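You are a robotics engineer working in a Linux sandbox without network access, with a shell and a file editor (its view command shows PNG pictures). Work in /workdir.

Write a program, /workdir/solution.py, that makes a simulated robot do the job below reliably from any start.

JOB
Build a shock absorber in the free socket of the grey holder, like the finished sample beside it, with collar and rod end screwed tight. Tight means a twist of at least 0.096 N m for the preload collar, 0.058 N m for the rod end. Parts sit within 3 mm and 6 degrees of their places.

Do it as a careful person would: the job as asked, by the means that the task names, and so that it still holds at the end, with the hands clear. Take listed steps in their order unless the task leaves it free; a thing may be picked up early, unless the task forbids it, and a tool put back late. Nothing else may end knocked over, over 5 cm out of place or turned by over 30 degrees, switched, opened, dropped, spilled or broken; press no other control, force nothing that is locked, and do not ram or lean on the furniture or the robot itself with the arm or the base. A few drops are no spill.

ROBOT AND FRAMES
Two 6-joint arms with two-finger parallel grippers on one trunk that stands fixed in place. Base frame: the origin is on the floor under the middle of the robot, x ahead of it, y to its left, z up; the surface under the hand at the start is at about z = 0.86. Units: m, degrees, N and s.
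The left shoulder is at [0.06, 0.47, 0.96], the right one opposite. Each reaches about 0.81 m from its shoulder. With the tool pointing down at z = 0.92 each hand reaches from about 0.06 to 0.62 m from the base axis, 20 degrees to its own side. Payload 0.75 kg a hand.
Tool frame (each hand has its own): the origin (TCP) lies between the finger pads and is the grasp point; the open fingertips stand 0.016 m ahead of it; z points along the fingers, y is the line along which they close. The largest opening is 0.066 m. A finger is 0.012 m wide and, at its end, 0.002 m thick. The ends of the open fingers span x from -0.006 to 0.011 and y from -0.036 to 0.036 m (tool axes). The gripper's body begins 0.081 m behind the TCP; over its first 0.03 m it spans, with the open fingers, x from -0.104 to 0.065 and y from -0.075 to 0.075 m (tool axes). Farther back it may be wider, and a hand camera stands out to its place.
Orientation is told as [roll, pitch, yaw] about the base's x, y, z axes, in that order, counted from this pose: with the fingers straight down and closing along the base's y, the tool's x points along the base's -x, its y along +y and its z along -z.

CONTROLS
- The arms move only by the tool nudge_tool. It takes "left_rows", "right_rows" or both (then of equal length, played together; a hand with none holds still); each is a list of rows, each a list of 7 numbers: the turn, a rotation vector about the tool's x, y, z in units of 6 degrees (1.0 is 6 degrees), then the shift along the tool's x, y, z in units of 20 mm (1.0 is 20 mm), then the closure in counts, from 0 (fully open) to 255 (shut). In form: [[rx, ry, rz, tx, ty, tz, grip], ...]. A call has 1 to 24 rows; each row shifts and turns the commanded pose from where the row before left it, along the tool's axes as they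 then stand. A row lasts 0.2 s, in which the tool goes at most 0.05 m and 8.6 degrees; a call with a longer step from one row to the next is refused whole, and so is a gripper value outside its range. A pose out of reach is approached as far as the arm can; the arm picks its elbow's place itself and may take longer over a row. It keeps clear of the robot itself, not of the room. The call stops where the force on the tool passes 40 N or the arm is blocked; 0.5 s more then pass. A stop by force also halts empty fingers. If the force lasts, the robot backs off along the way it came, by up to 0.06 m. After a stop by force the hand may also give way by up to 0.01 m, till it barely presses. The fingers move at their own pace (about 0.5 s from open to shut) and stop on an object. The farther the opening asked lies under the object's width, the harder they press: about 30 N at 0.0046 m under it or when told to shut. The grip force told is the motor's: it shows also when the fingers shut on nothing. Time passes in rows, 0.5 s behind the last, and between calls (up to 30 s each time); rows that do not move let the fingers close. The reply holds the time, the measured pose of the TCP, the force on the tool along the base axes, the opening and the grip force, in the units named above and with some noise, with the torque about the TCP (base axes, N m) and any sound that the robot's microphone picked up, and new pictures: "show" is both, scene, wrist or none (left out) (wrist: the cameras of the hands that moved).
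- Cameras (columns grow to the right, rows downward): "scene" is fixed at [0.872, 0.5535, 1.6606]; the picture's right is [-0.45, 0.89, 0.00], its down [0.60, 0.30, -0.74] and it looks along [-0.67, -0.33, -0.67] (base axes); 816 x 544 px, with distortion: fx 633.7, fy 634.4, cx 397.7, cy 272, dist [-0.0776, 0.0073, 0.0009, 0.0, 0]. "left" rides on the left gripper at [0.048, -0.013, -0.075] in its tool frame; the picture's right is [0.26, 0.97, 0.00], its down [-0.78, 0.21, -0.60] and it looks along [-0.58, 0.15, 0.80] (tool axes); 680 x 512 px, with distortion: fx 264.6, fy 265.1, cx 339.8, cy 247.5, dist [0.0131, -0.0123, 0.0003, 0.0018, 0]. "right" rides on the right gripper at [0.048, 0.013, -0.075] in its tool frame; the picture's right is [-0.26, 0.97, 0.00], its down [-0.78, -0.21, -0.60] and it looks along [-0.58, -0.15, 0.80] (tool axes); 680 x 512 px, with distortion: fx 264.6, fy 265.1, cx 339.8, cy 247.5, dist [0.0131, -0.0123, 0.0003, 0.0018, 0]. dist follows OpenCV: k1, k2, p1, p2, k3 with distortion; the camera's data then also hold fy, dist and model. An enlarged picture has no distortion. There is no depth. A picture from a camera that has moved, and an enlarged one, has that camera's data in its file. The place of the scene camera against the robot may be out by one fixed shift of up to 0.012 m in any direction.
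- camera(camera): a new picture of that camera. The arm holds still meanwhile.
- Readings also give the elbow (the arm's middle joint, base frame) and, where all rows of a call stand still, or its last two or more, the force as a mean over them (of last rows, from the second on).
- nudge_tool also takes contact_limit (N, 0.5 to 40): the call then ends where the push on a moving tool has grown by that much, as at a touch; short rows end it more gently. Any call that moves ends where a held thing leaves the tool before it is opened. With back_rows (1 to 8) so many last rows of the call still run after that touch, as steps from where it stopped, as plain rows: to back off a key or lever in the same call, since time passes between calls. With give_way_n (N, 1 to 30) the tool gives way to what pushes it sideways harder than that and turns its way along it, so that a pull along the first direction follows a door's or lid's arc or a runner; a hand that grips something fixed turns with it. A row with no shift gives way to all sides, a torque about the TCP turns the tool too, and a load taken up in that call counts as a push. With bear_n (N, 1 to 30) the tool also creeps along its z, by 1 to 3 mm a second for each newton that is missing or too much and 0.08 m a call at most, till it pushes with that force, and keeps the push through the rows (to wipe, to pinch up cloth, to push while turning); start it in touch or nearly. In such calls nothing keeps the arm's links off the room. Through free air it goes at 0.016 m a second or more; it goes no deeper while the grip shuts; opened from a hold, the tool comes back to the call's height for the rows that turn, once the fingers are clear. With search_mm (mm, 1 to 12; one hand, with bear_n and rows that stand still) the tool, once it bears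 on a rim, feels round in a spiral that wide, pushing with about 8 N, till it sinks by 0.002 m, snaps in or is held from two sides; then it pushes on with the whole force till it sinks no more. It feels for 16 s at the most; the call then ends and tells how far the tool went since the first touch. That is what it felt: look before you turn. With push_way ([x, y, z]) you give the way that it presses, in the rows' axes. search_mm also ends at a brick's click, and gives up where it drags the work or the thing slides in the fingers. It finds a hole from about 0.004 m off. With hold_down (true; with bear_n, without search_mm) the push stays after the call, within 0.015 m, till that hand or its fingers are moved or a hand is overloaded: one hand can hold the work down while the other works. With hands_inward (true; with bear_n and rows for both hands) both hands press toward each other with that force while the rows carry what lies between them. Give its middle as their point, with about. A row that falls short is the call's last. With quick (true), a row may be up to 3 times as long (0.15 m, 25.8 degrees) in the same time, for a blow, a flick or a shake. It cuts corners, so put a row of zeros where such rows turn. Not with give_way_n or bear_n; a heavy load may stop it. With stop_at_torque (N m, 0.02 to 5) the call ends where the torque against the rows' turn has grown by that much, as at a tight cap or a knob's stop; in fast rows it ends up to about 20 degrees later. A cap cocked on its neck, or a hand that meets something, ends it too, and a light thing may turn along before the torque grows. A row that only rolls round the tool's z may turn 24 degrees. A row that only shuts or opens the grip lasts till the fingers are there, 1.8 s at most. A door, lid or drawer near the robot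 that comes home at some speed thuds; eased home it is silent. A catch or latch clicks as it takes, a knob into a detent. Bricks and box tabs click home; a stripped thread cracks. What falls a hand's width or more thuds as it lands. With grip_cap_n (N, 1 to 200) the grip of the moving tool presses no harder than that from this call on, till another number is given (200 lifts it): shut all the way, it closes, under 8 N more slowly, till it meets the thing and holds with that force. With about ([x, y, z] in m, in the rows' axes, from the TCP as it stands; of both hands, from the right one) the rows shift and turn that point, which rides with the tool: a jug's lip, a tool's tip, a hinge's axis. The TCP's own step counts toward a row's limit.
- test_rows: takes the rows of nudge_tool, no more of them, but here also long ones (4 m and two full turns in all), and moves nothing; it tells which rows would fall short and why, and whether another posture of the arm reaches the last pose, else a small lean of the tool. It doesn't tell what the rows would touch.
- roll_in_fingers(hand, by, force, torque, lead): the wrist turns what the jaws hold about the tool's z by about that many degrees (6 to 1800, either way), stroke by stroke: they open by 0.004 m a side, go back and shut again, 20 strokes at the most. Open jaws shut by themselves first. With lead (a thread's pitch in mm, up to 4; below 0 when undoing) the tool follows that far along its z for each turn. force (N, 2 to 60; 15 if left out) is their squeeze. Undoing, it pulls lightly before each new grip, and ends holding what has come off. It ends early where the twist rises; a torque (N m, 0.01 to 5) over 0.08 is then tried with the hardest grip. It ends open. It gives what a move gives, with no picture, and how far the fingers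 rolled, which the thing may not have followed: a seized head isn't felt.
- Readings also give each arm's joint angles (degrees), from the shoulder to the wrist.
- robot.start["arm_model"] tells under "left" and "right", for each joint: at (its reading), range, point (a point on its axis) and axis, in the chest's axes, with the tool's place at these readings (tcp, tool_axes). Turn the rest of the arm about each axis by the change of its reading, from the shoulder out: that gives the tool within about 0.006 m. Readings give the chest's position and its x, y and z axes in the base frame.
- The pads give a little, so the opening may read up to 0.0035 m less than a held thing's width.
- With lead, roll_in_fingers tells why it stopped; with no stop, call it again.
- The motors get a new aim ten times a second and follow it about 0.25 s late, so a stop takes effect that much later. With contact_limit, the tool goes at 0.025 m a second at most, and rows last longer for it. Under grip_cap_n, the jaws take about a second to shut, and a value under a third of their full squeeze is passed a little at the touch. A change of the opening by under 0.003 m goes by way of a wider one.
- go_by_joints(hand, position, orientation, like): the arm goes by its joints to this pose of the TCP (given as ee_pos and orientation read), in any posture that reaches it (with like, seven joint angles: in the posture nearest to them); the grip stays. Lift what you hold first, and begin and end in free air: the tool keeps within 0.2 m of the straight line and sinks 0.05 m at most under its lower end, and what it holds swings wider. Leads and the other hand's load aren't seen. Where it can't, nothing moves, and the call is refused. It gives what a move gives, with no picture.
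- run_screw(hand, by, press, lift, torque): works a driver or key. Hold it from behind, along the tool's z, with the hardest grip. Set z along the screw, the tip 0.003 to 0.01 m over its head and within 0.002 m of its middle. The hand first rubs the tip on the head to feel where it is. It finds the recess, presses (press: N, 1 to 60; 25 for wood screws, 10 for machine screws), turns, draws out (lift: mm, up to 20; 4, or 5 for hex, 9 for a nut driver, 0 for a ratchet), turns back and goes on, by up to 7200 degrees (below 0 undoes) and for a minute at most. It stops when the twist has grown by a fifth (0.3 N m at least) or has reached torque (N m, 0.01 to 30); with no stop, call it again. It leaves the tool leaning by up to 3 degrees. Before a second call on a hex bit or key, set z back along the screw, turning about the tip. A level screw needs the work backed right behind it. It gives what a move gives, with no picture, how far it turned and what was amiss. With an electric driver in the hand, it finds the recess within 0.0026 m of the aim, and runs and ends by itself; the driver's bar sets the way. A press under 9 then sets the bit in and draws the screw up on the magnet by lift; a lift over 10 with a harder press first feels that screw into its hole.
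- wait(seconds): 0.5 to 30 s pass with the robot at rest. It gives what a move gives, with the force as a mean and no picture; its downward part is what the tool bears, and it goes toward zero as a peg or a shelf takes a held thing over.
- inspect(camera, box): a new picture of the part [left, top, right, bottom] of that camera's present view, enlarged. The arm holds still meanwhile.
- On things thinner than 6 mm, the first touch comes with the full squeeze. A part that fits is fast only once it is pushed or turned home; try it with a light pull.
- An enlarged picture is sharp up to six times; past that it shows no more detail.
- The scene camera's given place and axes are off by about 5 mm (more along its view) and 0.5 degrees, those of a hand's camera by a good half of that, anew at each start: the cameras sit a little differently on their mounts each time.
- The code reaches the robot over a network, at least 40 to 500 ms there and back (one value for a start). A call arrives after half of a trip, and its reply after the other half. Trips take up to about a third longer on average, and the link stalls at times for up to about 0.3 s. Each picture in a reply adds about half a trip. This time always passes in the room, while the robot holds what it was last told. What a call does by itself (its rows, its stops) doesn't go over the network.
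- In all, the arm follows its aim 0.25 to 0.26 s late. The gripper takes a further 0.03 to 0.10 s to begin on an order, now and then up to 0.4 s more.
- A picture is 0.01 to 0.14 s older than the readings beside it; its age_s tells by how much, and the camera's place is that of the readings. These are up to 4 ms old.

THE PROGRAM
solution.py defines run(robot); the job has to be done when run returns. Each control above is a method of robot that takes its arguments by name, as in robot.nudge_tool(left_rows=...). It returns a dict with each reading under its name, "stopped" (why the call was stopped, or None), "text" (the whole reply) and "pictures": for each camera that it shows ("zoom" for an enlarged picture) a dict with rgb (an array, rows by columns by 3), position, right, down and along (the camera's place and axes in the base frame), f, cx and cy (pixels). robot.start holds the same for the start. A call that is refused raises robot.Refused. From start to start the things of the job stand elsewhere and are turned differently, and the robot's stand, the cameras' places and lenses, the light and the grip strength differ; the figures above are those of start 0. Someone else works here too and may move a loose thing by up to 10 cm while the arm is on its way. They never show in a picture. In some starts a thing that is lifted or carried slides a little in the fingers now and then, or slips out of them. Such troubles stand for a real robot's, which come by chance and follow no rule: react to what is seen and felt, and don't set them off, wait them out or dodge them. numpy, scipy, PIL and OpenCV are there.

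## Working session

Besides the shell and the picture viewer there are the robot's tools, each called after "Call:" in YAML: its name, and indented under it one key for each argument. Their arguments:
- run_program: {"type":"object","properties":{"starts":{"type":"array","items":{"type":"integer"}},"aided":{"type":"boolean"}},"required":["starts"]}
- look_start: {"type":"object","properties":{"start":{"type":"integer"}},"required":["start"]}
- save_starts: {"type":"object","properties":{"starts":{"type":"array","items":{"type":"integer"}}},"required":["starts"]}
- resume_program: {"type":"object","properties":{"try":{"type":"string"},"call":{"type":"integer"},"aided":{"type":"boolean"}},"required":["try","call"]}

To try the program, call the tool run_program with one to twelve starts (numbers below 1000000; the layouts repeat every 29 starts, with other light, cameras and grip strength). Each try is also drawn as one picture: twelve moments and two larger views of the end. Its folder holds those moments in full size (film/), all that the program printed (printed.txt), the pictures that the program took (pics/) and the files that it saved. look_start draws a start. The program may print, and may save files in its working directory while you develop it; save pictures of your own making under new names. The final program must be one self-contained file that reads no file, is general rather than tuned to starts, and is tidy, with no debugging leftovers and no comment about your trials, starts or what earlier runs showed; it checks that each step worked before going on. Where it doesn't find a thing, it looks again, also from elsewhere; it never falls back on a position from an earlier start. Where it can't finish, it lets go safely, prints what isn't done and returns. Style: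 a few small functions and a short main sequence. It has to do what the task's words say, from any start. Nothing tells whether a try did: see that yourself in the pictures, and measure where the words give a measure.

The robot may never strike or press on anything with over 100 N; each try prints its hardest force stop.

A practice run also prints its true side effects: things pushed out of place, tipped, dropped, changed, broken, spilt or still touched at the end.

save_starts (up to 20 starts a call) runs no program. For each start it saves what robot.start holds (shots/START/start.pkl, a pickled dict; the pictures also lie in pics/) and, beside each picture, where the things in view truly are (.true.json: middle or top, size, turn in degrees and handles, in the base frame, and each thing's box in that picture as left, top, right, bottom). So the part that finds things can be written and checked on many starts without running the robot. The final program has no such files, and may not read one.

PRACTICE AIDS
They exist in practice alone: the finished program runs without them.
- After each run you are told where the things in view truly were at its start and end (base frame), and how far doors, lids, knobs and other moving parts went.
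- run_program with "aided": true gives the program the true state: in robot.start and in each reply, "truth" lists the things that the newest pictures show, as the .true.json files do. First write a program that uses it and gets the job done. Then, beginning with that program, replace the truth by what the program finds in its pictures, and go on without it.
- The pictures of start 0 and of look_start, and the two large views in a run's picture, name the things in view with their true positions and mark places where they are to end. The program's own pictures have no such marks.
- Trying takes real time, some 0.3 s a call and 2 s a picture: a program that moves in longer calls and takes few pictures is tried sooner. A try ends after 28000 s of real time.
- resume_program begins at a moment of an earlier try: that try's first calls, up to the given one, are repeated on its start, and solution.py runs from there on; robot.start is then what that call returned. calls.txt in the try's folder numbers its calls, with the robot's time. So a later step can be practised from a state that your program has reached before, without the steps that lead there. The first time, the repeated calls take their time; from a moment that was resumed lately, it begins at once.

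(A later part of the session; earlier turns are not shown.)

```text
truly, at the start (base frame, m): shock body middle [0.375, 0.158, 0.925], turned -90.0 degrees; bump stop middle [0.331, -0.129, 0.866], turned 18.0 degrees; shock spring middle [0.291, 0.166, 0.892], turned 146.0 degrees; spring cup middle [0.342, 0.277, 0.867], turned -74.0 degrees; preload collar middle [0.447, -0.088, 0.865], turned -52.0 degrees; rod end middle [0.312, -0.022, 0.873], turned 105.0 degrees; finished shock absorber middle [0.425, -0.002, 0.936], turned -90.0 degrees; oil bottle cap middle [0.518, -0.018, 0.954], turned -65.0 degrees; oil bottle cap middle [0.535, -0.082, 0.954], turned -112.0 degrees; shock oil bottle middle [0.518, -0.018, 0.909], turned -65.0 degrees; shock oil bottle middle [0.535, -0.082, 0.909], turned -112.0 degrees; pinion gear middle [0.497, 0.039, 0.865], turned -40.0 degrees; felt dauber middle [0.502, -0.203, 0.895], turned -90.0 degrees; shock stand middle [0.53, 0.21, 0.877], turned -90.0 degrees; pinion gear middle [0.536, 0.028, 0.865], turned 10.0 degrees; pinion gear middle [0.513, 0.078, 0.865], turned -90.0 degrees
truly, at the end (base frame, m): shock body middle [0.425, 0.07, 0.927], turned -92.0 degrees; bump stop middle [0.425, 0.07, 0.952], turned 27.0 degrees; shock spring middle [0.425, 0.071, 0.935], turned 144.0 degrees; spring cup middle [0.425, 0.07, 0.971], turned -93.0 degrees; preload collar middle [0.425, 0.07, 0.898], turned -56.0 degrees; rod end middle [0.425, 0.07, 0.991], turned -30.0 degrees; body clip middle [0.363, 0.557, 0.958], turned -43.0 degrees; body clip middle [0.358, 0.555, 0.946], turned -43.0 degrees; body clip middle [0.308, 0.604, 0.964], turned -43.0 degrees; body clip middle [0.305, 0.6, 0.947], turned -43.0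 degrees; right rear wheel middle [0.405, 0.549, 0.91], turned to -0.0 degrees (shut 0.0, open 360.0); motor spindle middle [0.42, 0.536, 0.91], turned to 0.1 degrees (shut 0.0, open 360.0); left rear wheel middle [0.295, 0.651, 0.91], turned to -0.0 degrees (shut 0.0, open 360.0); spur gear middle [0.411, 0.612, 0.925], turned to -0.0 degrees (shut 0.0, open 360.0); run-in motor middle [0.477, 0.486, 0.897], turned -43.0 degrees; car battery middle [0.433, 0.672, 0.902], turned -43.0 degrees
truly, parts that move: right rear wheel turns from 0 (shut) to 360 (open) degrees: -0 at the start, -0 to -0 on the way, -0 at the end; motor spindle turns from 0 (shut) to 360 (open) degrees: 0.1 at the start, 0.1 to 0.1 on the way, 0.1 at the end; spur gear turns from 0 (shut) to 360 (open) degrees: -0 at the start, -0 to -0 on the way, -0 at the end; left rear wheel turns from 0 (shut) to 360 (open) degrees: -0 at the start, -0 to -0 on the way, -0 at the end; speed dial turns from 0 (shut) to 180 (open) degrees: 0 at the start, 0 to 0 on the way, 0 at the end
The shock absorber is built, with collar and rod end tight.

start 141: the program ran to its end; ended at 921 s after 612 calls; force stops 0; side effects: none; picture: runs/028_start141/film.png
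truly, at the start (base frame, m): shock body middle [0.425, 0.108, 0.925], turned -90.0 degrees; bump stop middle [0.321, 0.058, 0.866], turned -161.0 degrees; shock spring middle [0.345, 0.223, 0.892], turned 17.0 degrees; spring cup middle [0.498, 0.128, 0.867], turned -72.0 degrees; preload collar middle [0.383, -0.056, 0.865], turned 136.0 degrees; rod end middle [0.399, -0.108, 0.873], turned -169.0 degrees; finished shock absorber middle [0.475, -0.052, 0.936], turned -90.0 degrees; shock absorber middle [0.568, 0.263, 0.867], turned 0.0 degrees; run-in motor switch middle [0.54, 0.418, 0.935], slid to 0.0 (shut 0.0, open 0.008); speed dial middle [0.56, 0.399, 0.938], turned to 0.0 degrees (shut 0.0, open 180.0); oil bottle cap middle [0.568, -0.068, 0.954], turned -65.0 degrees; body clip middle [0.413, 0.507, 0.958], turned -43.0 degrees; body clip middle [0.408, 0.505, 0.946], turned -43.0 degrees; shock stand middle [0.58, 0.16, 0.877], turned -90.0 degrees; motor spindle middle [0.47, 0.486, 0.91], turned to 0.1 degrees (shut 0.0, open 360.0); run-in motor middle [0.527, 0.436, 0.897], turned -43.0 degrees
truly, at the end (base frame, m): shock body middle [0.475, 0.02, 0.927], turned -93.0 degrees; bump stop middle [0.475, 0.02, 0.952], turned -157.0 degrees; shock spring middle [0.475, 0.019, 0.935], turned -8.0 degrees; spring cup middle [0.475, 0.02, 0.971], turned -123.0 degrees; preload collar middle [0.475, 0.02, 0.898], turned 153.0 degrees; rod end middle [0.475, 0.02, 0.991], turned 28.0 degrees; body clip middle [0.358, 0.554, 0.964], turned -43.0 degrees; body clip middle [0.355, 0.55, 0.947], turned -43.0 degrees; body clip middle [0.413, 0.507, 0.958], turned -43.0 degrees; body clip middle [0.408, 0.505, 0.946], turned -43.0 degrees; left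 rear wheel middle [0.345, 0.601, 0.91], turned to -0.0 degrees (shut 0.0, open 360.0); right rear wheel middle [0.455, 0.499, 0.91], turned to -0.0 degrees (shut 0.0, open 360.0); motor spindle middle [0.47, 0.486, 0.91], turned to 0.1 degrees (shut 0.0, open 360.0); spur gear middle [0.461, 0.562, 0.925], turned to -0.0 degrees (shut 0.0, open 360.0); run-in motor switch middle [0.54, 0.418, 0.935], slid to 0.0 (shut 0.0, open 0.008); speed dial middle [0.56, 0.399, 0.938], turned to 0.0 degrees (shut 0.0, open 180.0)
truly, parts that move: run-in motor switch slides from 0 (shut) to 8 (open) mm: 0 at the start, 0 to 0 on the way, 0 at the end; speed dial turns from 0 (shut) to 180 (open) degrees: 0 at the start, 0 to 0 on the way, 0 at the end; motor spindle turns from 0 (shut) to 360 (open) degrees: 0.1 at the start, 0.1 to 0.1 on the way, 0.1 at the end; left rear wheel turns from 0 (shut) to 360 (open) degrees: -0 at the start, -0 to -0 on the way, -0 at the end; right rear wheel turns from 0 (shut) to 360 (open) degrees: -0 at the start, -0 to -0 on the way, -0 at the end; spur gear turns from 0 (shut) to 360 (open) degrees: -0 at the start, -0 to -0 on the way, -0 at the end
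The shock absorber is built, with collar and rod end tight.

start 142: the program ran to its end; ended at 1211 s after 703 calls; force stops 0; side effects: none; picture: runs/028_start142/film.png
truly, at the start (base frame, m): shock body middle [0.375, 0.058, 0.925], turned -90.0 degrees; bump stop middle [0.267, 0.096, 0.866], turned 75.0 degrees; shock spring middle [0.254, -0.086, 0.892], turned -46.0 degrees; spring cup middle [0.311, -0.106, 0.867], turned 18.0 degrees; preload collar middle [0.317, -0.003, 0.865], turned -35.0 degrees; rod end middle [0.426, -0.173, 0.873], turned -173.0 degrees; finished shock absorber middle [0.425, -0.102, 0.936], turned -90.0 degrees; oil bottle cap middle [0.518, -0.118, 0.954], turned -65.0 degrees; oil bottle cap middle [0.535, -0.182, 0.954], turned -112.0 degrees; shock oil bottle middle [0.518, -0.118, 0.909], turned -65.0 degrees; pinion gear middle [0.497, -0.061, 0.865], turned -40.0 degrees; shock stand middle [0.53, 0.11, 0.877], turned -90.0 degrees; shock oil bottle middle [0.535, -0.182, 0.909], turned -112.0 degrees; pinion gear middle [0.513, -0.022, 0.865], turned -90.0 degrees; shock absorber middle [0.518, 0.213, 0.867], turned 0.0 degrees; pinion gear middle [0.536, -0.072, 0.865], turned 10.0 degrees
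truly, at the end (base frame, m): shock body middle [0.425, -0.03, 0.927], turned -92.0 degrees; bump stop middle [0.425, -0.031, 0.952], turned 99.0 degrees; shock spring middle [0.424, -0.03, 0.935], turned -37.0 degrees; spring cup middle [0.425, -0.03, 0.971], turned 15.0 degrees; preload collar middle [0.425, -0.03, 0.898], turned -49.0 degrees; rod end middle [0.425, -0.03, 0.991], turned -24.0 degrees; body clip middle [0.308, 0.504, 0.964], turned -43.0 degrees; body clip middle [0.305, 0.5, 0.947], turned -43.0 degrees; body clip middle [0.363, 0.457, 0.958], turned -43.0 degrees; body clip middle [0.358, 0.455, 0.946], turned -43.0 degrees; left rear wheel middle [0.295, 0.551, 0.91], turned to -0.0 degrees (shut 0.0, open 360.0); right rear wheel middle [0.405, 0.449, 0.91], turned to -0.0 degrees (shut 0.0, open 360.0); spur gear middle [0.411, 0.512, 0.925], turned to -0.0 degrees (shut 0.0, open 360.0); motor spindle middle [0.42, 0.436, 0.91], turned to 0.1 degrees (shut 0.0, open 360.0); car battery middle [0.433, 0.572, 0.902], turned -43.0 degrees; speed dial middle [0.51, 0.349, 0.938], turned to 0.0 degrees (shut 0.0, open 180.0)
truly, parts that move: left rear wheel turns from 0 (shut) to 360 (open) degrees: -0 at the start, -0 to -0 on the way, -0 at the end; right rear wheel turns from 0 (shut) to 360 (open) degrees: -0 at the start, -0 to -0 on the way, -0 at the end; spur gear turns from 0 (shut) to 360 (open) degrees: -0 at the start, -0 to -0 on the way, -0 at the end; motor spindle turns from 0 (shut) to 360 (open) degrees: 0.1 at the start, 0.1 to 0.1 on the way, 0.1 at the end; speed dial turns from 0 (shut) to 180 (open) degrees: 0 at the start, 0 to 0 on the way, 0 at the end; run-in motor switch slides from 0 (shut) to 8 (open) mm: 0 at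 the start, 0 to 0 on the way, 0 at the end
trouble: the spring cup is not where it was seen
The shock absorber is built, with collar and rod end tight.

start 143: the program ran to its end; ended at 1603 s after 1063 calls; force stops 0; side effects: none; picture: runs/028_start143/film.png
truly, at the start (base frame, m): shock body middle [0.425, 0.108, 0.925], turned -90.0 degrees; bump stop middle [0.502, 0.108, 0.866], turned -103.0 degrees; shock spring middle [0.369, -0.065, 0.892], turned 129.0 degrees; spring cup middle [0.442, -0.149, 0.867], turned -72.0 degrees; preload collar middle [0.365, 0.083, 0.865], turned -106.0 degrees; rod end middle [0.347, -0.002, 0.873], turned 162.0 degrees; body clip middle [0.358, 0.554, 0.964], turned -43.0 degrees; body clip middle [0.355, 0.55, 0.947], turned -43.0 degrees; left rear wheel middle [0.345, 0.601, 0.91], turned to -0.0 degrees (shut 0.0, open 360.0); finished shock absorber middle [0.475, -0.052, 0.936], turned -90.0 degrees; body clip middle [0.413, 0.507, 0.958], turned -43.0 degrees; body clip middle [0.408, 0.505, 0.946], turned -43.0 degrees; spur gear middle [0.461, 0.562, 0.925], turned to -0.0 degrees (shut 0.0, open 360.0); car lead middle [0.5, 0.702, 0.937]; car battery middle [0.483, 0.622, 0.902], turned -43.0 degrees; oil bottle cap middle [0.568, -0.068, 0.954], turned -65.0 degrees
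truly, at the end (base frame, m): shock body middle [0.475, 0.02, 0.927], turned -90.0 degrees; bump stop middle [0.475, 0.02, 0.952], turned -69.0 degrees; shock spring middle [0.475, 0.02, 0.935], turned 132.0 degrees; spring cup middle [0.475, 0.019, 0.971], turned -85.0 degrees; preload collar middle [0.475, 0.02, 0.898], turned -135.0 degrees; rod end middle [0.475, 0.02, 0.991], turned -19.0 degrees; body clip middle [0.358, 0.554, 0.964], turned -43.0 degrees; body clip middle [0.355, 0.55, 0.947], turned -43.0 degrees; body clip middle [0.413, 0.507, 0.958], turned -43.0 degrees; body clip middle [0.408, 0.505, 0.946], turned -43.0 degrees; left rear wheel middle [0.345, 0.601, 0.91], turned to -0.0 degrees (shut 0.0, open 360.0); right rear wheel middle [0.455, 0.499, 0.91], turned to -0.0 degrees (shut 0.0, open 360.0); motor spindle middle [0.47, 0.486, 0.91], turned to 0.1 degrees (shut 0.0, open 360.0); spur gear middle [0.461, 0.562, 0.925], turned to -0.0 degrees (shut 0.0, open 360.0); run-in motor switch middle [0.54, 0.418, 0.935], slid to 0.0 (shut 0.0, open 0.008); speed dial middle [0.56, 0.399, 0.938], turned to 0.0 degrees (shut 0.0, open 180.0)
truly, parts that move: left rear wheel turns from 0 (shut) to 360 (open) degrees: -0 at the start, -0 to -0 on the way, -0 at the end; spur gear turns from 0 (shut) to 360 (open) degrees: -0 at the start, -0 to -0 on the way, -0 at the end; right rear wheel turns from 0 (shut) to 360 (open) degrees: -0 at the start, -0 to -0 on the way, -0 at the end; motor spindle turns from 0 (shut) to 360 (open) degrees: 0.1 at the start, 0.1 to 0.1 on the way, 0.1 at the end; run-in motor switch slides from 0 (shut) to 8 (open) mm: 0 at the start, 0 to 0 on the way, 0 at the end; speed dial turns from 0 (shut) to 180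 (open) degrees: 0 at the start, 0 to 0 on the way, 0 at the end
trouble: stopped in row 6 (left hand): the held thing left the tool; the commanded pose is now the 
trouble: stopped in row 6 (left hand): the held thing left the tool; the commanded pose is now the 
trouble: stopped in row 5 (left hand): the held thing left the tool; the commanded pose is now the 
trouble: stopped in row 6 (left hand): the held thing left the tool; the commanded pose is now the 
trouble: stopped in row 6 (left hand): the held thing left the tool; the commanded pose is now the 
trouble: stopped in row 6 (left hand): the held thing left the tool; the commanded pose is now the 
trouble: stopped in row 6 (left hand): the held thing left the tool; the commanded pose is now the 
trouble: stopped in row 6 (left hand): the held thing left the tool; the commanded pose is now the 
trouble: stopped in row 5 (left hand): the held thing left the tool; the commanded pose is now the 
trouble: stopped in row 5 (left hand): the held thing left the tool; the commanded pose is now the 
Not done: rod end; stopped in row 5 (left hand): the held thing left the tool; the commanded pose is now the measured one.

start 144: the program ran to its end; ended at 1018 s after 623 calls; force stops 0; side effects: none; picture: runs/028_start144/film.png
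truly, at the start (base frame, m): shock body middle [0.425, 0.008, 0.925], turned -90.0 degrees; bump stop middle [0.493, 0.033, 0.866], turned 15.0 degrees; shock spring middle [0.349, -0.017, 0.892], turned -135.0 degrees; spring cup middle [0.508, -0.279, 0.867], turned -155.0 degrees; preload collar middle [0.321, -0.154, 0.865], turned 132.0 degrees; rod end middle [0.378, -0.1, 0.873], turned -34.0 degrees; finished shock absorber middle [0.475, -0.152, 0.936], turned -90.0 degrees; oil bottle cap middle [0.568, -0.168, 0.954], turned -65.0 degrees; oil bottle cap middle [0.585, -0.232, 0.954], turned -112.0 degrees; shock oil bottle middle [0.568, -0.168, 0.909], turned -65.0 degrees; pinion gear middle [0.547, -0.111, 0.865], turned -40.0 degrees; shock oil bottle middle [0.585, -0.232, 0.909], turned -112.0 degrees; shock stand middle [0.58, 0.06, 0.877], turned -90.0 degrees; pinion gear middle [0.563, -0.072, 0.865], turned -90.0 degrees; felt dauber middle [0.552, -0.353, 0.895], turned -90.0 degrees; pinion gear middle [0.586, -0.122, 0.865], turned 10.0 degrees
truly, at the end (base frame, m): shock body middle [0.475, -0.08, 0.927], turned -91.0 degrees; bump stop middle [0.475, -0.08, 0.952], turned 28.0 degrees; shock spring middle [0.476, -0.08, 0.935], turned 153.0 degrees; spring cup middle [0.475, -0.08, 0.971], turned -178.0 degrees; preload collar middle [0.475, -0.08, 0.898], turned 125.0 degrees; rod end middle [0.475, -0.08, 0.991], turned 175.0 degrees; body clip middle [0.358, 0.454, 0.964], turned -43.0 degrees; body clip middle [0.355, 0.45, 0.947], turned -43.0 degrees; left rear wheel middle [0.345, 0.501, 0.91], turned to -0.0 degrees (shut 0.0, open 360.0); car battery middle [0.483, 0.522, 0.902], turned -43.0 degrees; battery lead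 middle [0.544, 0.454, 0.918]; battery lead middle [0.553, 0.465, 0.916]; run-in motor middle [0.527, 0.336, 0.897], turned -43.0 degrees; model car middle [0.5, 0.563, 0.95], turned -43.0 degrees; speed dial middle [0.56, 0.299, 0.938], turned to 0.0 degrees (shut 0.0, open 180.0); car plug middle [0.544, 0.614, 0.955], turned 98.0 degrees
truly, parts that move: left rear wheel turns from 0 (shut) to 360 (open) degrees: -0 at the start, -0 to -0 on the way, -0 at the end; speed dial turns from 0 (shut) to 180 (open) degrees: 0 at the start, 0 to 0 on the way, 0 at the end; run-in motor switch slides from 0 (shut) to 8 (open) mm: 0 at the start, 0 to 0 on the way, 0 at the end; spur gear turns from 0 (shut) to 360 (open) degrees: -0 at the start, -0 to -0 on the way, -0 at the end; right rear wheel turns from 0 (shut) to 360 (open) degrees: -0 at the start, -0 to -0 on the way, -0 at the end; motor spindle turns from 0 (shut) to 360 (open) degrees: 0.1 at the start, 0.1 to 0.1 on the way, 0.1 at the end
The shock absorber is built, with collar and rod end tight.

start 145: the program ran to its end; ended at 1160 s after 652 calls; force stops 0; side effects: none; picture: runs/028_start145/film.png
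truly, at the start (base frame, m): shock body middle [0.375, 0.008, 0.925], turned -90.0 degrees; bump stop middle [0.415, 0.032, 0.866], turned -5.0 degrees; shock spring middle [0.309, 0.085, 0.892], turned 94.0 degrees; spring cup middle [0.462, 0.003, 0.867], turned -152.0 degrees; preload collar middle [0.334, -0.187, 0.865], turned -110.0 degrees; rod end middle [0.32, -0.126, 0.873], turned 133.0 degrees; finished shock absorber middle [0.425, -0.152, 0.936], turned -90.0 degrees; oil bottle cap middle [0.518, -0.168, 0.954], turned -65.0 degrees; oil bottle cap middle [0.535, -0.232, 0.954], turned -112.0 degrees; shock oil bottle middle [0.518, -0.168, 0.909], turned -65.0 degrees; shock oil bottle middle [0.535, -0.232, 0.909], turned -112.0 degrees; felt dauber middle [0.502, -0.353, 0.895], turned -90.0 degrees; pinion gear middle [0.497, -0.111, 0.865], turned -40.0 degrees; pinion gear middle [0.536, -0.122, 0.865], turned 10.0 degrees; block of solder cups middle [0.568, -0.292, 0.872], turned -76.0 degrees; pinion gear middle [0.513, -0.072, 0.865], turned -90.0 degrees
truly, at the end (base frame, m): shock body middle [0.425, -0.08, 0.927], turned -92.0 degrees; bump stop middle [0.425, -0.08, 0.952], turned -35.0 degrees; shock spring middle [0.426, -0.08, 0.935], turned 10.0 degrees; spring cup middle [0.425, -0.08, 0.971], turned -179.0 degrees; preload collar middle [0.425, -0.08, 0.898], turned -123.0 degrees; rod end middle [0.425, -0.08, 0.991], turned -26.0 degrees; body clip middle [0.308, 0.454, 0.964], turned -43.0 degrees; body clip middle [0.305, 0.45, 0.947], turned -43.0 degrees; left rear wheel middle [0.295, 0.501, 0.91], turned to -0.0 degrees (shut 0.0, open 360.0); car battery middle [0.433, 0.522, 0.902], turned -43.0 degrees; battery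 lead middle [0.494, 0.454, 0.918]; battery lead middle [0.503, 0.466, 0.916]; run-in motor middle [0.477, 0.336, 0.897], turned -43.0 degrees; speed dial middle [0.51, 0.299, 0.938], turned to 0.0 degrees (shut 0.0, open 180.0); car plug middle [0.494, 0.614, 0.955], turned 98.0 degrees; model car middle [0.45, 0.563, 0.95], turned -43.0 degrees
truly, parts that move: left rear wheel turns from 0 (shut) to 360 (open) degrees: -0 at the start, -0 to -0 on the way, -0 at the end; speed dial turns from 0 (shut) to 180 (open) degrees: 0 at the start, 0 to 0 on the way, 0 at the end; run-in motor switch slides from 0 (shut) to 8 (open) mm: 0 at the start, 0 to 0 on the way, 0 at the end; right rear wheel turns from 0 (shut) to 360 (open) degrees: -0 at the start, -0 to -0 on the way, -0 at the end; motor spindle turns from 0 (shut) to 360 (open) degrees: 0.1 at the start, 0.1 to 0.1 on the way, 0.1 at the end
trouble: the preload collar is not where it was seen
The shock absorber is built, with collar and rod end tight.

start 150: the program ran to its end; ended at 880 s after 598 calls; force stops 0; side effects: none; picture: runs/028_start150/film.png
truly, at the start (base frame, m): shock body middle [0.375, 0.108, 0.925], turned -90.0 degrees; bump stop middle [0.424, 0.252, 0.866], turned 79.0 degrees; shock spring middle [0.441, 0.108, 0.892], turned 96.0 degrees; spring cup middle [0.298, 0.171, 0.867], turned 9.0 degrees; preload collar middle [0.329, 0.0, 0.865], turned 16.0 degrees; rod end middle [0.46, -0.177, 0.873], turned -145.0 degrees; finished shock absorber middle [0.425, -0.052, 0.936], turned -90.0 degrees; oil bottle cap middle [0.518, -0.068, 0.954], turned -65.0 degrees; oil bottle cap middle [0.535, -0.132, 0.954], turned -112.0 degrees;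 shock oil bottle middle [0.518, -0.068, 0.909], turned -65.0 degrees; shock stand middle [0.53, 0.16, 0.877], turned -90.0 degrees; shock absorber middle [0.518, 0.263, 0.867], turned 0.0 degrees; pinion gear middle [0.497, -0.011, 0.865], turned -40.0 degrees; shock oil bottle middle [0.535, -0.132, 0.909], turned -112.0 degrees; pinion gear middle [0.513, 0.028, 0.865], turned -90.0 degrees; shock absorber middle [0.557, 0.263, 0.867], turned 12.0 degrees
truly, at the end (base frame, m): shock body middle [0.425, 0.02, 0.927], turned -92.0 degrees; bump stop middle [0.425, 0.02, 0.952], turned 43.0 degrees; shock spring middle [0.424, 0.02, 0.935], turned 87.0 degrees; spring cup middle [0.425, 0.02, 0.971], turned 20.0 degrees; preload collar middle [0.425, 0.02, 0.898], turned 38.0 degrees; rod end middle [0.425, 0.02, 0.991], turned 77.0 degrees; body clip middle [0.308, 0.554, 0.964], turned -43.0 degrees; body clip middle [0.363, 0.507, 0.958], turned -43.0 degrees; body clip middle [0.358, 0.505, 0.946], turned -43.0 degrees; body clip middle [0.305, 0.55, 0.947], turned -43.0 degrees; right rear wheel middle [0.405, 0.499, 0.91], turned to -0.0 degrees (shut 0.0, open 360.0); motor spindle middle [0.42, 0.486, 0.91], turned to 0.1 degrees (shut 0.0, open 360.0); left rear wheel middle [0.295, 0.601, 0.91], turned to -0.0 degrees (shut 0.0, open 360.0); spur gear middle [0.411, 0.562, 0.925], turned to -0.0 degrees (shut 0.0, open 360.0); run-in motor middle [0.477, 0.436, 0.897], turned -43.0 degrees; car battery middle [0.433, 0.622, 0.902], turned -43.0 degrees
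truly, parts that move: right rear wheel turns from 0 (shut) to 360 (open) degrees: -0 at the start, -0 to -0 on the way, -0 at the end; motor spindle turns from 0 (shut) to 360 (open) degrees: 0.1 at the start, 0.1 to 0.1 on the way, 0.1 at the end; left rear wheel turns from 0 (shut) to 360 (open) degrees: -0 at the start, -0 to -0 on the way, -0 at the end; spur gear turns from 0 (shut) to 360 (open) degrees: -0 at the start, -0 to -0 on the way, -0 at the end; run-in motor switch slides from 0 (shut) to 8 (open) mm: 0 at the start, 0 to 0 on the way, 0 at the end; speed dial turns from 0 (shut) to 180 (open) degrees: 0 at the start, 0 to 0 on the way, 0 at the end
The shock absorber is built, with collar and rod end tight.

start 151: the program ran to its end; ended at 1092 s after 604 calls; force stops 0; side effects: none; picture: runs/028_start151/film.png
truly, at the start (base frame, m): shock body middle [0.375, 0.108, 0.925], turned -90.0 degrees; bump stop middle [0.383, -0.179, 0.866], turned 176.0 degrees; shock spring middle [0.45, 0.116, 0.892], turned -90.0 degrees; spring cup middle [0.25, 0.172, 0.867], turned -119.0 degrees; preload collar middle [0.322, -0.025, 0.865], turned -17.0 degrees; rod end middle [0.376, -0.12, 0.873], turned -174.0 degrees; car lead middle [0.45, 0.702, 0.937]; finished shock absorber middle [0.425, -0.052, 0.936], turned -90.0 degrees; car power switch middle [0.409, 0.694, 0.897], slid to 0.0 (shut 0.0, open 0.006); car lead middle [0.46, 0.703, 0.936]; left rear wheel middle [0.295, 0.601, 0.91], turned to -0.0 degrees (shut 0.0, open 360.0); body clip middle [0.308, 0.554, 0.964], turned -43.0 degrees; car plug middle [0.494, 0.714, 0.955], turned 98.0 degrees; pinion case lid middle [0.332, 0.88, 0.884], turned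 to -0.0 degrees (shut 0.0, open 115.0); body clip middle [0.305, 0.55, 0.947], turned -43.0 degrees; left front wheel middle [0.465, 0.794, 0.91], turned to -0.0 degrees (shut 0.0, open 360.0)
truly, at the end (base frame, m): shock body middle [0.425, 0.02, 0.927], turned -91.0 degrees; bump stop middle [0.425, 0.02, 0.952], turned 176.0 degrees; shock spring middle [0.425, 0.019, 0.935], turned -104.0 degrees; spring cup middle [0.425, 0.02, 0.971], turned -99.0 degrees; preload collar middle [0.425, 0.02, 0.898], turned -18.0 degrees; rod end middle [0.425, 0.02, 0.991], turned 71.0 degrees; body clip middle [0.308, 0.554, 0.964], turned -43.0 degrees; body clip middle [0.363, 0.507, 0.958], turned -43.0 degrees; body clip middle [0.358, 0.505, 0.946], turned -43.0 degrees; body clip middle [0.305, 0.55, 0.947], turned -43.0 degrees; right rear wheel middle [0.405, 0.499, 0.91], turned to -0.0 degrees (shut 0.0, open 360.0); motor spindle middle [0.42, 0.486, 0.91], turned to 0.1 degrees (shut 0.0, open 360.0); left rear wheel middle [0.295, 0.601, 0.91], turned to -0.0 degrees (shut 0.0, open 360.0); spur gear middle [0.411, 0.562, 0.925], turned to -0.0 degrees (shut 0.0, open 360.0); run-in motor switch middle [0.49, 0.418, 0.935], slid to 0.0 (shut 0.0, open 0.008); speed dial middle [0.51, 0.399, 0.938], turned to 0.0 degrees (shut 0.0, open 180.0)
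truly, parts that move: car power switch slides from 0 (shut) to 6 (open) mm: 0 at the start, 0 to 0 on the way, 0 at the end; left rear wheel turns from 0 (shut) to 360 (open) degrees: -0 at the start, -0 to -0 on the way, -0 at the end; pinion case lid turns from 0 (shut) to 115 (open) degrees: -0 at the start, -0 to -0 on the way, -0 at the end; left front wheel turns from 0 (shut) to 360 (open) degrees: -0 at the start, -0 to -0 on the way, -0 at the end; right rear wheel turns from 0 (shut) to 360 (open) degrees: -0 at the start, -0 to -0 on the way, -0 at the end; motor spindle turns from 0 (shut) to 360 (open) degrees: 0.1 at the start, 0.1 to 0.1 on the way, 0.1 at the end; spur gear turns from 0 (shut) to 360 (open) degrees: -0 at the start, -0 to -0 on the way, -0 at the end; run-in motor switch slides from 0 (shut) to 8 (open) mm: 0 at the start, 0 to 0 on the way, 0 at the end
The shock absorber is built, with collar and rod end tight.

start 152: the program ran to its end; ended at 967 s after 669 calls; force stops 0; side effects: none; picture: runs/028_start152/film.png
truly, at the start (base frame, m): shock body middle [0.375, 0.108, 0.925], turned -90.0 degrees; bump stop middle [0.351, 0.17, 0.866], turned 179.0 degrees; shock spring middle [0.303, -0.035, 0.892], turned -10.0 degrees; spring cup middle [0.463, 0.091, 0.867], turned 179.0 degrees; preload collar middle [0.294, -0.119, 0.865], turned -35.0 degrees; rod end middle [0.356, -0.058, 0.873], turned 137.0 degrees; finished shock absorber middle [0.425, -0.052, 0.936], turned -90.0 degrees; oil bottle cap middle [0.518, -0.068, 0.954], turned -65.0 degrees; oil bottle cap middle [0.535, -0.132, 0.954], turned -112.0 degrees; shock oil bottle middle [0.518, -0.068, 0.909], turned -65.0 degrees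; shock oil bottle middle [0.535, -0.132, 0.909], turned -112.0 degrees; pinion gear middle [0.497, -0.011, 0.865], turned -40.0 degrees; felt dauber middle [0.502, -0.253, 0.895], turned -90.0 degrees; shock stand middle [0.53, 0.16, 0.877], turned -90.0 degrees; pinion gear middle [0.513, 0.028, 0.865], turned -90.0 degrees; pinion gear middle [0.536, -0.022, 0.865], turned 10.0 degrees
truly, at the end (base frame, m): shock body middle [0.356, 0.157, 0.885], turned 124.0 degrees; bump stop middle [0.351, 0.17, 0.866], turned 179.0 degrees; shock spring middle [0.303, -0.035, 0.892], turned -10.0 degrees; spring cup middle [0.463, 0.091, 0.867], turned 179.0 degrees; preload collar middle [0.294, -0.119, 0.865], turned -35.0 degrees; rod end middle [0.356, -0.058, 0.873], turned 137.0 degrees; body clip middle [0.308, 0.554, 0.964], turned -43.0 degrees; body clip middle [0.362, 0.507, 0.958], turned -43.0 degrees; body clip middle [0.305, 0.55, 0.947], turned -43.0 degrees; right rear wheel middle [0.405, 0.5, 0.91], turned to -0.0 degrees (shut 0.0, open 360.0); left rear wheel middle [0.295, 0.601, 0.91], turned to -0.0 degrees (shut 0.0, open 360.0); spur gear middle [0.411, 0.562, 0.925], turned to -0.0 degrees (shut 0.0, open 360.0); run-in motor switch middle [0.49, 0.418, 0.935], slid to 0.0 (shut 0.0, open 0.008); speed dial middle [0.51, 0.399, 0.938], turned to 0.0 degrees (shut 0.0, open 180.0); run-in motor middle [0.477, 0.436, 0.897], turned -43.0 degrees; battery lead middle [0.494, 0.554, 0.918]
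truly, parts that move: right rear wheel turns from 0 (shut) to 360 (open) degrees: -0 at the start, -0 to -0 on the way, -0 at the end; left rear wheel turns from 0 (shut) to 360 (open) degrees: -0 at the start, -0 to -0 on the way, -0 at the end; spur gear turns from 0 (shut) to 360 (open) degrees: -0 at the start, -0 to -0 on the way, -0 at the end; run-in motor switch slides from 0 (shut) to 8 (open) mm: 0 at the start, 0 to 0 on the way, 0 at the end; speed dial turns from 0 (shut) to 180 (open) degrees: 0 at the start, 0 to 0 on the way, 0 at the end
trouble: stopped in row 5 (left hand): the held thing left the tool; the commanded pose is now the 
trouble: the shock body is not seen in its place
trouble: the shock body is not seen in its place
trouble: the shock body is not seen in its place
trouble: the shock body is not seen in its place
trouble: the shock body is not seen in its place
trouble: the shock body is not seen in its place
trouble: the shock body is not seen in its place
trouble: the shock body is not seen in its place
trouble: the shock body is not seen in its place
Not done: shock body, preload collar, bump stop, shock spring, spring cup, rod end; the shock body is not seen in its place.
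```

```bash
cd /workdir; for s in 152 162; do echo "=== $s"; n=$(grep -n "TROUBLE" runs/028_start$s/log.txt | head -1 | cut -d: -f1); sed -n "$((n-22)),$((n+2))p" runs/028_start$s/log.txt | cut -c1-170; done
```

```text
=== 152
learn right offsets [ 0.   0.3 -0.8 -1.3  1.1  1. ] origin [426.4  16.7 860.9   0.2   0.3  -0.4]
likely_places shock body [[-57, 80], [33, -301], [-97, 28], [-153, -83]]
  fit015 survey BODY 0.74 off [ 7.6  8.8 -2.   0.2 -0.1  0. ] at [-49.4  89.2  -2. ]
likely_places preload collar [[-128, -138], [107, -151], [-64, 80]]
  fit016 survey COLLAR 0.62 off [-3.4 -0.8 -0.5 -0.  -0.   3.7] at [-131.3 -138.5   -0.5]
likely_places bump stop [[-75, 150], [102, -156], [94, 266]]
  fit017 survey STOP 0.82 off [ 0.9  0.6  0.2 -0.  -0.  -1. ] at [-74.1 150.9   0.2]
likely_places shock spring [[-128, -60], [88, -319]]
  fit018 survey SPRING 0.72 off [  1.5  -8.2   0.5  -0.3  -0.1 -30.5] at [-122.1  -54.8    0.5]
likely_places spring cup [[36, 71], [2, -92], [-40, 98], [104, -378]]
  fit019 survey CUP 0.62 off [ 2.9  1.  -0.1 -0.  -0.  -1.8] at [38.5 72.1 -0.1]
likely_places rod end [[83, -274], [138, -288], [-71, -77], [-31, -94]]
  fit020 survey ROD_END 0.66 off [ 0.8 -2.   0.3  0.1 -0.   1.7] at [-68.8 -78.    0.3]
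plan_way --- shock body left lean 30 take -50 put -50 margin 28 ()
route 12 rows least room 59 ends 73 63
route 15 rows least room 23 ends 62 23
travel err [-2.2  1.7 -2.6] l n=45 t=76 corner [-60.3 101.3  87.4] F [-3.9, 3.5, -0.2] open 66.1 q [ 49   5 108   1  36  -3]
  fit021 find BODY 0.78 off [-1.7  0.1 -0.9 -0.2  0.1 -0.3] at [-51.1  89.3  -0.9]
  fit022 find BODY 0.73 off [ 0.4 -0.3 -0.5 -0.   0.   0.6] at [-50.7  89.   -1.3]
sink True err [-0.1 -0.3 -0.5] l n=51 t=82 corner [-48.1  85.8  53.1] F [1.4, -0.3, 2.4] open 37.1 q [ 50  10 108   0  29  -2]
settle err [-0.1 -0.3 -0.5]
   >> 53 nudge_tool stopped in row 5 (left hand): the held thing left the tool; the commanded pose is now the measured one []
!! TROUBLE in send : stopped in row 5 (left hand): the held thing left the tool; the commanded pose is now the measured one
route 15 rows least room 35 ends 35 63
route 12 rows least room 60 ends 63 73
=== 162
travel err [0.3 0.5 2.1] r n=80 t=148 corner [-153.5 -109.4   40.1] F [-0.4, 0.7, 3.1] open 66.0 q [ 34   3 123  37  30 -70]
  fit031 find COLLAR 0.78 off [-1.1 -0.7  0.7 -0.2 -0.1 -1.6] at [-149.2  -94.7    0.7]
  fit032 find COLLAR 0.80 off [-0.1 -0.4  0.2 -0.1 -0.1 -0.1] at [-149.2  -95.1    0.9]
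sink True err [ 0.4 -0.3 -0.7] r n=86 t=156 corner [-148.7  -94.9    3.2] F [1.8, 0.5, 1.3] open 48.0 q [ 36  10 123  48  24 -78]
settle err [ 0.4 -0.3 -0.7]
  fit033 check COLLAR 0.79 off [-0.2  0.7  0.5  0.2  0.2  0.3] at [-151.7  -92.6   40.5]
check held [   9.6    0.3   16.8   84.3 -122.   -28.3] open 29.0
route 14 rows least room 25 ends 25 32
travel err [-1.4  1.2 -0.3] r n=90 t=167 corner [-62.2  12.3 146.8] F [-4.3, -9.3, -3.3] open 28.9 q [ 57  32  58 -37  74  69]
  fit034 check COLLAR 0.30 off [ 0.4  0.   2.1 -1.1  0.3  3.3] at [-61.5  12.2 148. ]
  fit035 check COLLAR 0.54 off [ 1.3  0.8 12.5  4.1 -2.4 -1.2] at [-59.9  11.3 159.3]
check held [   0.1   -0.4    7.1   74.3 -106.7  -40.9] open 28.9
  fit036 sight HOLDER 0.81 off [-0.   0.6  0.1 -0.1 -0.  -0. ] at [-0.   0.6  0.1]
learn right offsets [-0.  -0.1 -0.5  4.2  1.5  1.1] origin [513.9 -65.3 860.7   0.3   0.    1.1]
  fit037 check COLLAR 0.16 off [-0.2  0.7 -1.5 -0.1 -0.2  0.7] at [  1.1  -0.5 133.7]
  fit038 check COLLAR 0.30 off [ 1.3  1.2 -9.8 -0.9  3.3 -1.8] at [  2.7  -2.1 125.3]
check held [   0.1   -0.4    7.1   74.3 -106.7  -40.9] open 28.9
  fit039 find_axis BUILD 0.84 off [ 0.4 -0.3 -0.2 -0.1 -0.1  0.1] at [ 0.4 -0.3 -0.2]
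sink True err [-0.2 -1.  -4.2] r n=106 t=188 corner [ 1.9 -0.5 65.9] F [-1.5, -2.7, 1.5] open 29.0 q [ 56  38  72 -64  57  95]
settle err [-0.  -0.3 -2.1]
sink True err [ 0.1 -0.3 -0.8] r n=109 t=193 corner [ 2.3  0.2 62.8] F [-2.7, -2.2, 1.8] open 29.0 q [ 56  39  72 -65  57  96]
   >> 112 nudge_tool stopped in row 2 (right hand): the held thing left the tool; the commanded pose is now the measured one []
!! TROUBLE in send : stopped in row 2 (right hand): the held thing left the tool; the commanded pose is now the measured one
route 20 rows least room 3 ends -6 13
travel err [1.1 5.9 6.3] r n=114 t=206 corner [-148.   -88.2   35.6] F [0.2, 0.3, 3.5] open 18.7 q [ 35   6 124  56  26 -88]
```

```bash
cd /workdir/dev; cat show.py; python3 show.py 028_start162:33,34,35,37,38,39 2>&1 | tail -3
```

```text
from lib import *
ims=[]
for a in sys.argv[1:]:
    r,ns=a.split(':')
    for n in ns.split(','):
        d=load_fit(glob.glob(f'/workdir/runs/*start{r}/fit{int(n):03d}.pkl')[-1] if '_' not in r else f'/workdir/runs/{r}/fit{int(n):03d}.pkl'); sh=[Piece(*p) for p in d['shape']] if d['shape'] else globals()[d['label']]
        im=crop(d['views'][0],sh,d['pose'],pad=60); cv2.putText(im,f"{r}:{n} {d['who']} {d['score']:.2f}",(5,20),0,0.6,(0,0,255),2); ims.append(im)
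mont(ims,'/workdir/view/a.png',min(4,len(ims)),420)
```

View /workdir/view/a.png

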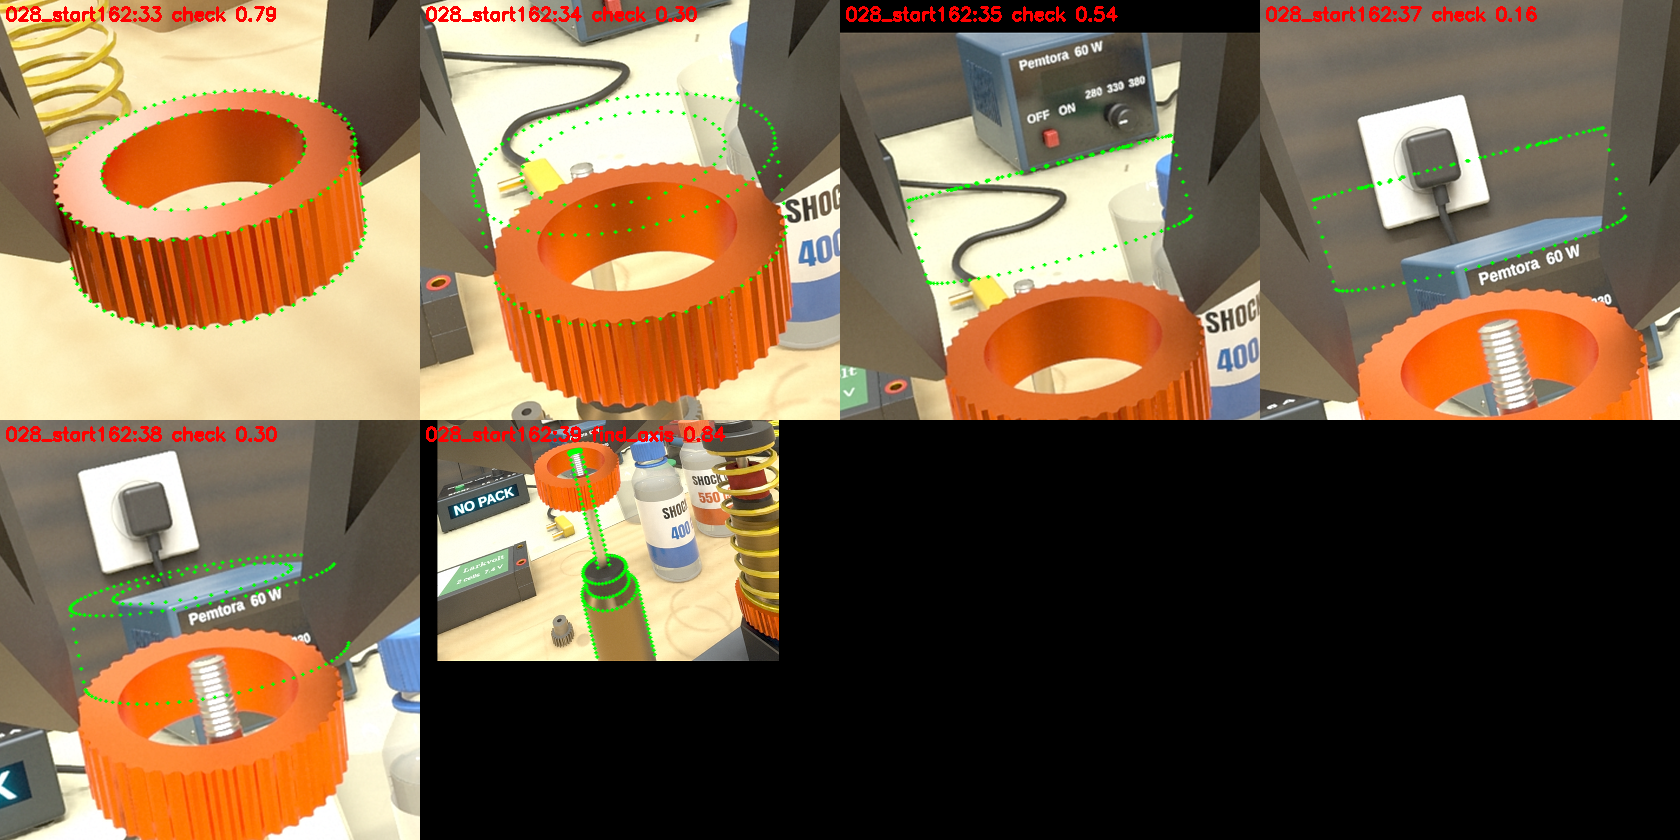

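```bash
cd /workdir; f=runs/028_start143/log.txt; n=$(grep -n "plan_strokes" $f | sed -n 2p | cut -d: -f1); sed -n "$n,\$p" $f | grep -v "^route\|^learn\|find_axis\|seated ROD\|sight\|>>\|^travel" | cut -c1-120 | head -64
```

```text
plan_strokes left (35, np.int64(5), np.int64(-95))
seated rod end [ -0.4   0.1 123.    0.5   0.4  81.1]
turn -9>-95  tq [-0.01, 0.02, 0.01] idle 0.02 off [-0.7  0.2  0.7]
turn -5>-95  tq [0.0, 0.01, -0.04] idle 0.01 off [ 0.3  0.3 -1. ]
turn -5>-95  tq [-0.0, -0.02, 0.05] idle 0.01 off [0.3 0.4 0.4]
seated rod end [  0.3   0.2 122.4   0.5   0.2  -4.1]
turn -4>-95  tq [-0.02, 0.0, -0.01] idle 0.00 off [ 2.   1.6 -0.2]
turn -5>-95  tq [-0.0, -0.04, -0.04] idle 0.00 off [-0.2 -0.1  0.1]
turn -5>-95  tq [-0.0, -0.06, -0.01] idle -0.00 off [0.3 0.4 0.3]
seated rod end [ -0.1  -0.3 121.5   0.1   0.3 -94.5]
turn -5>-95  tq [0.0, 0.0, -0.05] idle -0.00 off [ 1.6  0.4 -0.4]
turn -5>-95  tq [0.01, -0.03, -0.06] idle -0.00 off [ 0.8 -0.   0.3]
turn -5>-95  tq [-0.05, -0.04, -0.03] idle -0.01 off [-0.7 -0.7  0.6]
seated rod end [  0.4   0.3 121.4   0.3  -0.7  -5.1]
turn -5>-95  tq [0.05, -0.01, -0.02] idle -0.01 off [ 0.3 -0.9 -1. ]
turn -5>-95  tq [-0.0, -0.02, -0.07] idle -0.01 off [-0.5 -0.2 -0.7]
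turn -5>-95  tq [-0.07, 0.0, -0.01] idle -0.01 off [ 0.7 -0.   0.5]
seated rod end [  0.2  -0.6 120.4  -0.1   0.3 -95. ]
turn -5>-95  tq [-0.04, -0.01, -0.03] idle -0.01 off [ 0.2  0.5 -1. ]
turn -5>-95  tq [-0.03, -0.01, -0.06] idle -0.01 off [ 0.1  0.5 -0.9]
turn -5>-95  tq [-0.04, -0.0, 0.04] idle -0.01 off [ 1.3  1.  -0.4]
seated rod end [  0.    0.  120.3   0.5  -0.   -4.3]
turn -5>-95  tq [-0.03, -0.06, -0.06] idle -0.01 off [ 0.6 -0.  -0. ]
turn -5>-95  tq [-0.04, -0.04, 0.03] idle -0.01 off [ 0.7  0.2 -0.2]
turn -5>-95  tq [-0.03, -0.03, -0.04] idle -0.02 off [ 0.5  0.6 -0.8]
seated rod end [ -0.   -0.4 119.5   0.    0.3 -94.5]
turn -5>-95  tq [-0.02, 0.02, 0.01] idle -0.02 off [ 0.1 -0.1  0.5]
turn -5>-95  tq [-0.01, 0.03, -0.06] idle -0.01 off [ 0.7  0.2 -0.8]
turn -5>-95  tq [0.02, -0.01, -0.01] idle -0.01 off [ 0.8  1.  -0.5]
seated rod end [  0.1   0.2 119.3   0.5   0.   -3.6]
turn -4>-95  tq [-0.03, 0.03, -0.03] idle -0.01 off [ 0.3  1.3 -1.5]
turn -5>-95  tq [0.03, 0.01, 0.01] idle -0.01 off [-0.2  0.   0.6]
turn -5>-95  tq [-0.05, 0.01, -0.02] idle -0.01 off [-0.1 -0.1 -1.4]
seated rod end [ -0.   -0.4 118.5   0.    0.5 -94.6]
torque mean 0.08 open 6.3 grip 20.8
torque mean 0.11 open 6.3 grip 20.9
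turn -5>-95 STUCK tq [0.05, 0.12, 0.13] idle -0.01 off [ 0.9  1.3 -0.3]
seated rod end [  0.    0.1 118.9   0.8  -0.5  -1.9]
torque mean 0.04 open 13.2 grip 20.9
torque mean 0.04 open 5.3 grip 21.2
turn -2>-95  tq [0.11, -0.06, 0.06] idle -0.01 off [-0.3 -0.5  0.3]
torque mean 0.13 open 13.0 grip 20.9
turn -5>-35 STUCK tq [-0.06, 0.06, 0.14] idle -0.01 off [0.3 0.9 0. ]
seated rod end [  0.3  -0.3 118.5   0.4   0.1 -19.5]
torque mean 0.08 open 13.2 grip 21.1
turn -20>-95  tq [0.11, 0.02, -0.15] idle -0.01 off [ 0.2 -0.8 -0.6]
torque mean 0.04 open 12.4 grip 20.6
torque mean 0.08 open 12.0 grip 21.1
torque mean 0.06 open 7.8 grip 20.7
turn -5>-95  tq [0.08, 0.14, 0.1] idle -0.01 off [-0.  -0.6 -0.1]
torque mean 0.08 open 12.4 grip 20.9
turn -5>-95  tq [0.02, 0.12, 0.03] idle -0.01 off [0.1 0.5 3.1]
seated rod end [  0.1  -0.1 118.8   0.8  -0.7 -32.2]
turn -32>-95  tq [0.03, -0.0, -0.01] idle -0.01 off [ 0.6  2.1 -0.5]
!! TROUBLE in send : stopped in row 6 (left hand): the held thing left the tool; the commanded pose is now the measured 
seated rod end [ -0.5  -0.  118.7  -0.7  -0.  -33.8]
plan_strokes left (35, np.int64(5), np.int64(-100))
seated rod end [  0.3  -0.2 118.3   0.3   0.1 -33.4]
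torque mean 0.05 open 13.4 grip 21.1
turn -33>-100  tq [0.02, 0.12, -0.11] idle 0.02 off [ 0.1  1.2 -0.6]
torque mean 0.08 open 12.4 grip 21.0
turn -10>-100  tq [0.07, 0.13, 0.01] idle 0.02 off [ 1.5  2.2 -1.2]
!! TROUBLE in send : stopped in row 6 (left hand): the held thing left the tool; the commanded pose is now the measured 
seated rod end [ -0.4   0.  118.7  -0.6  -0.2 -41.6]
```

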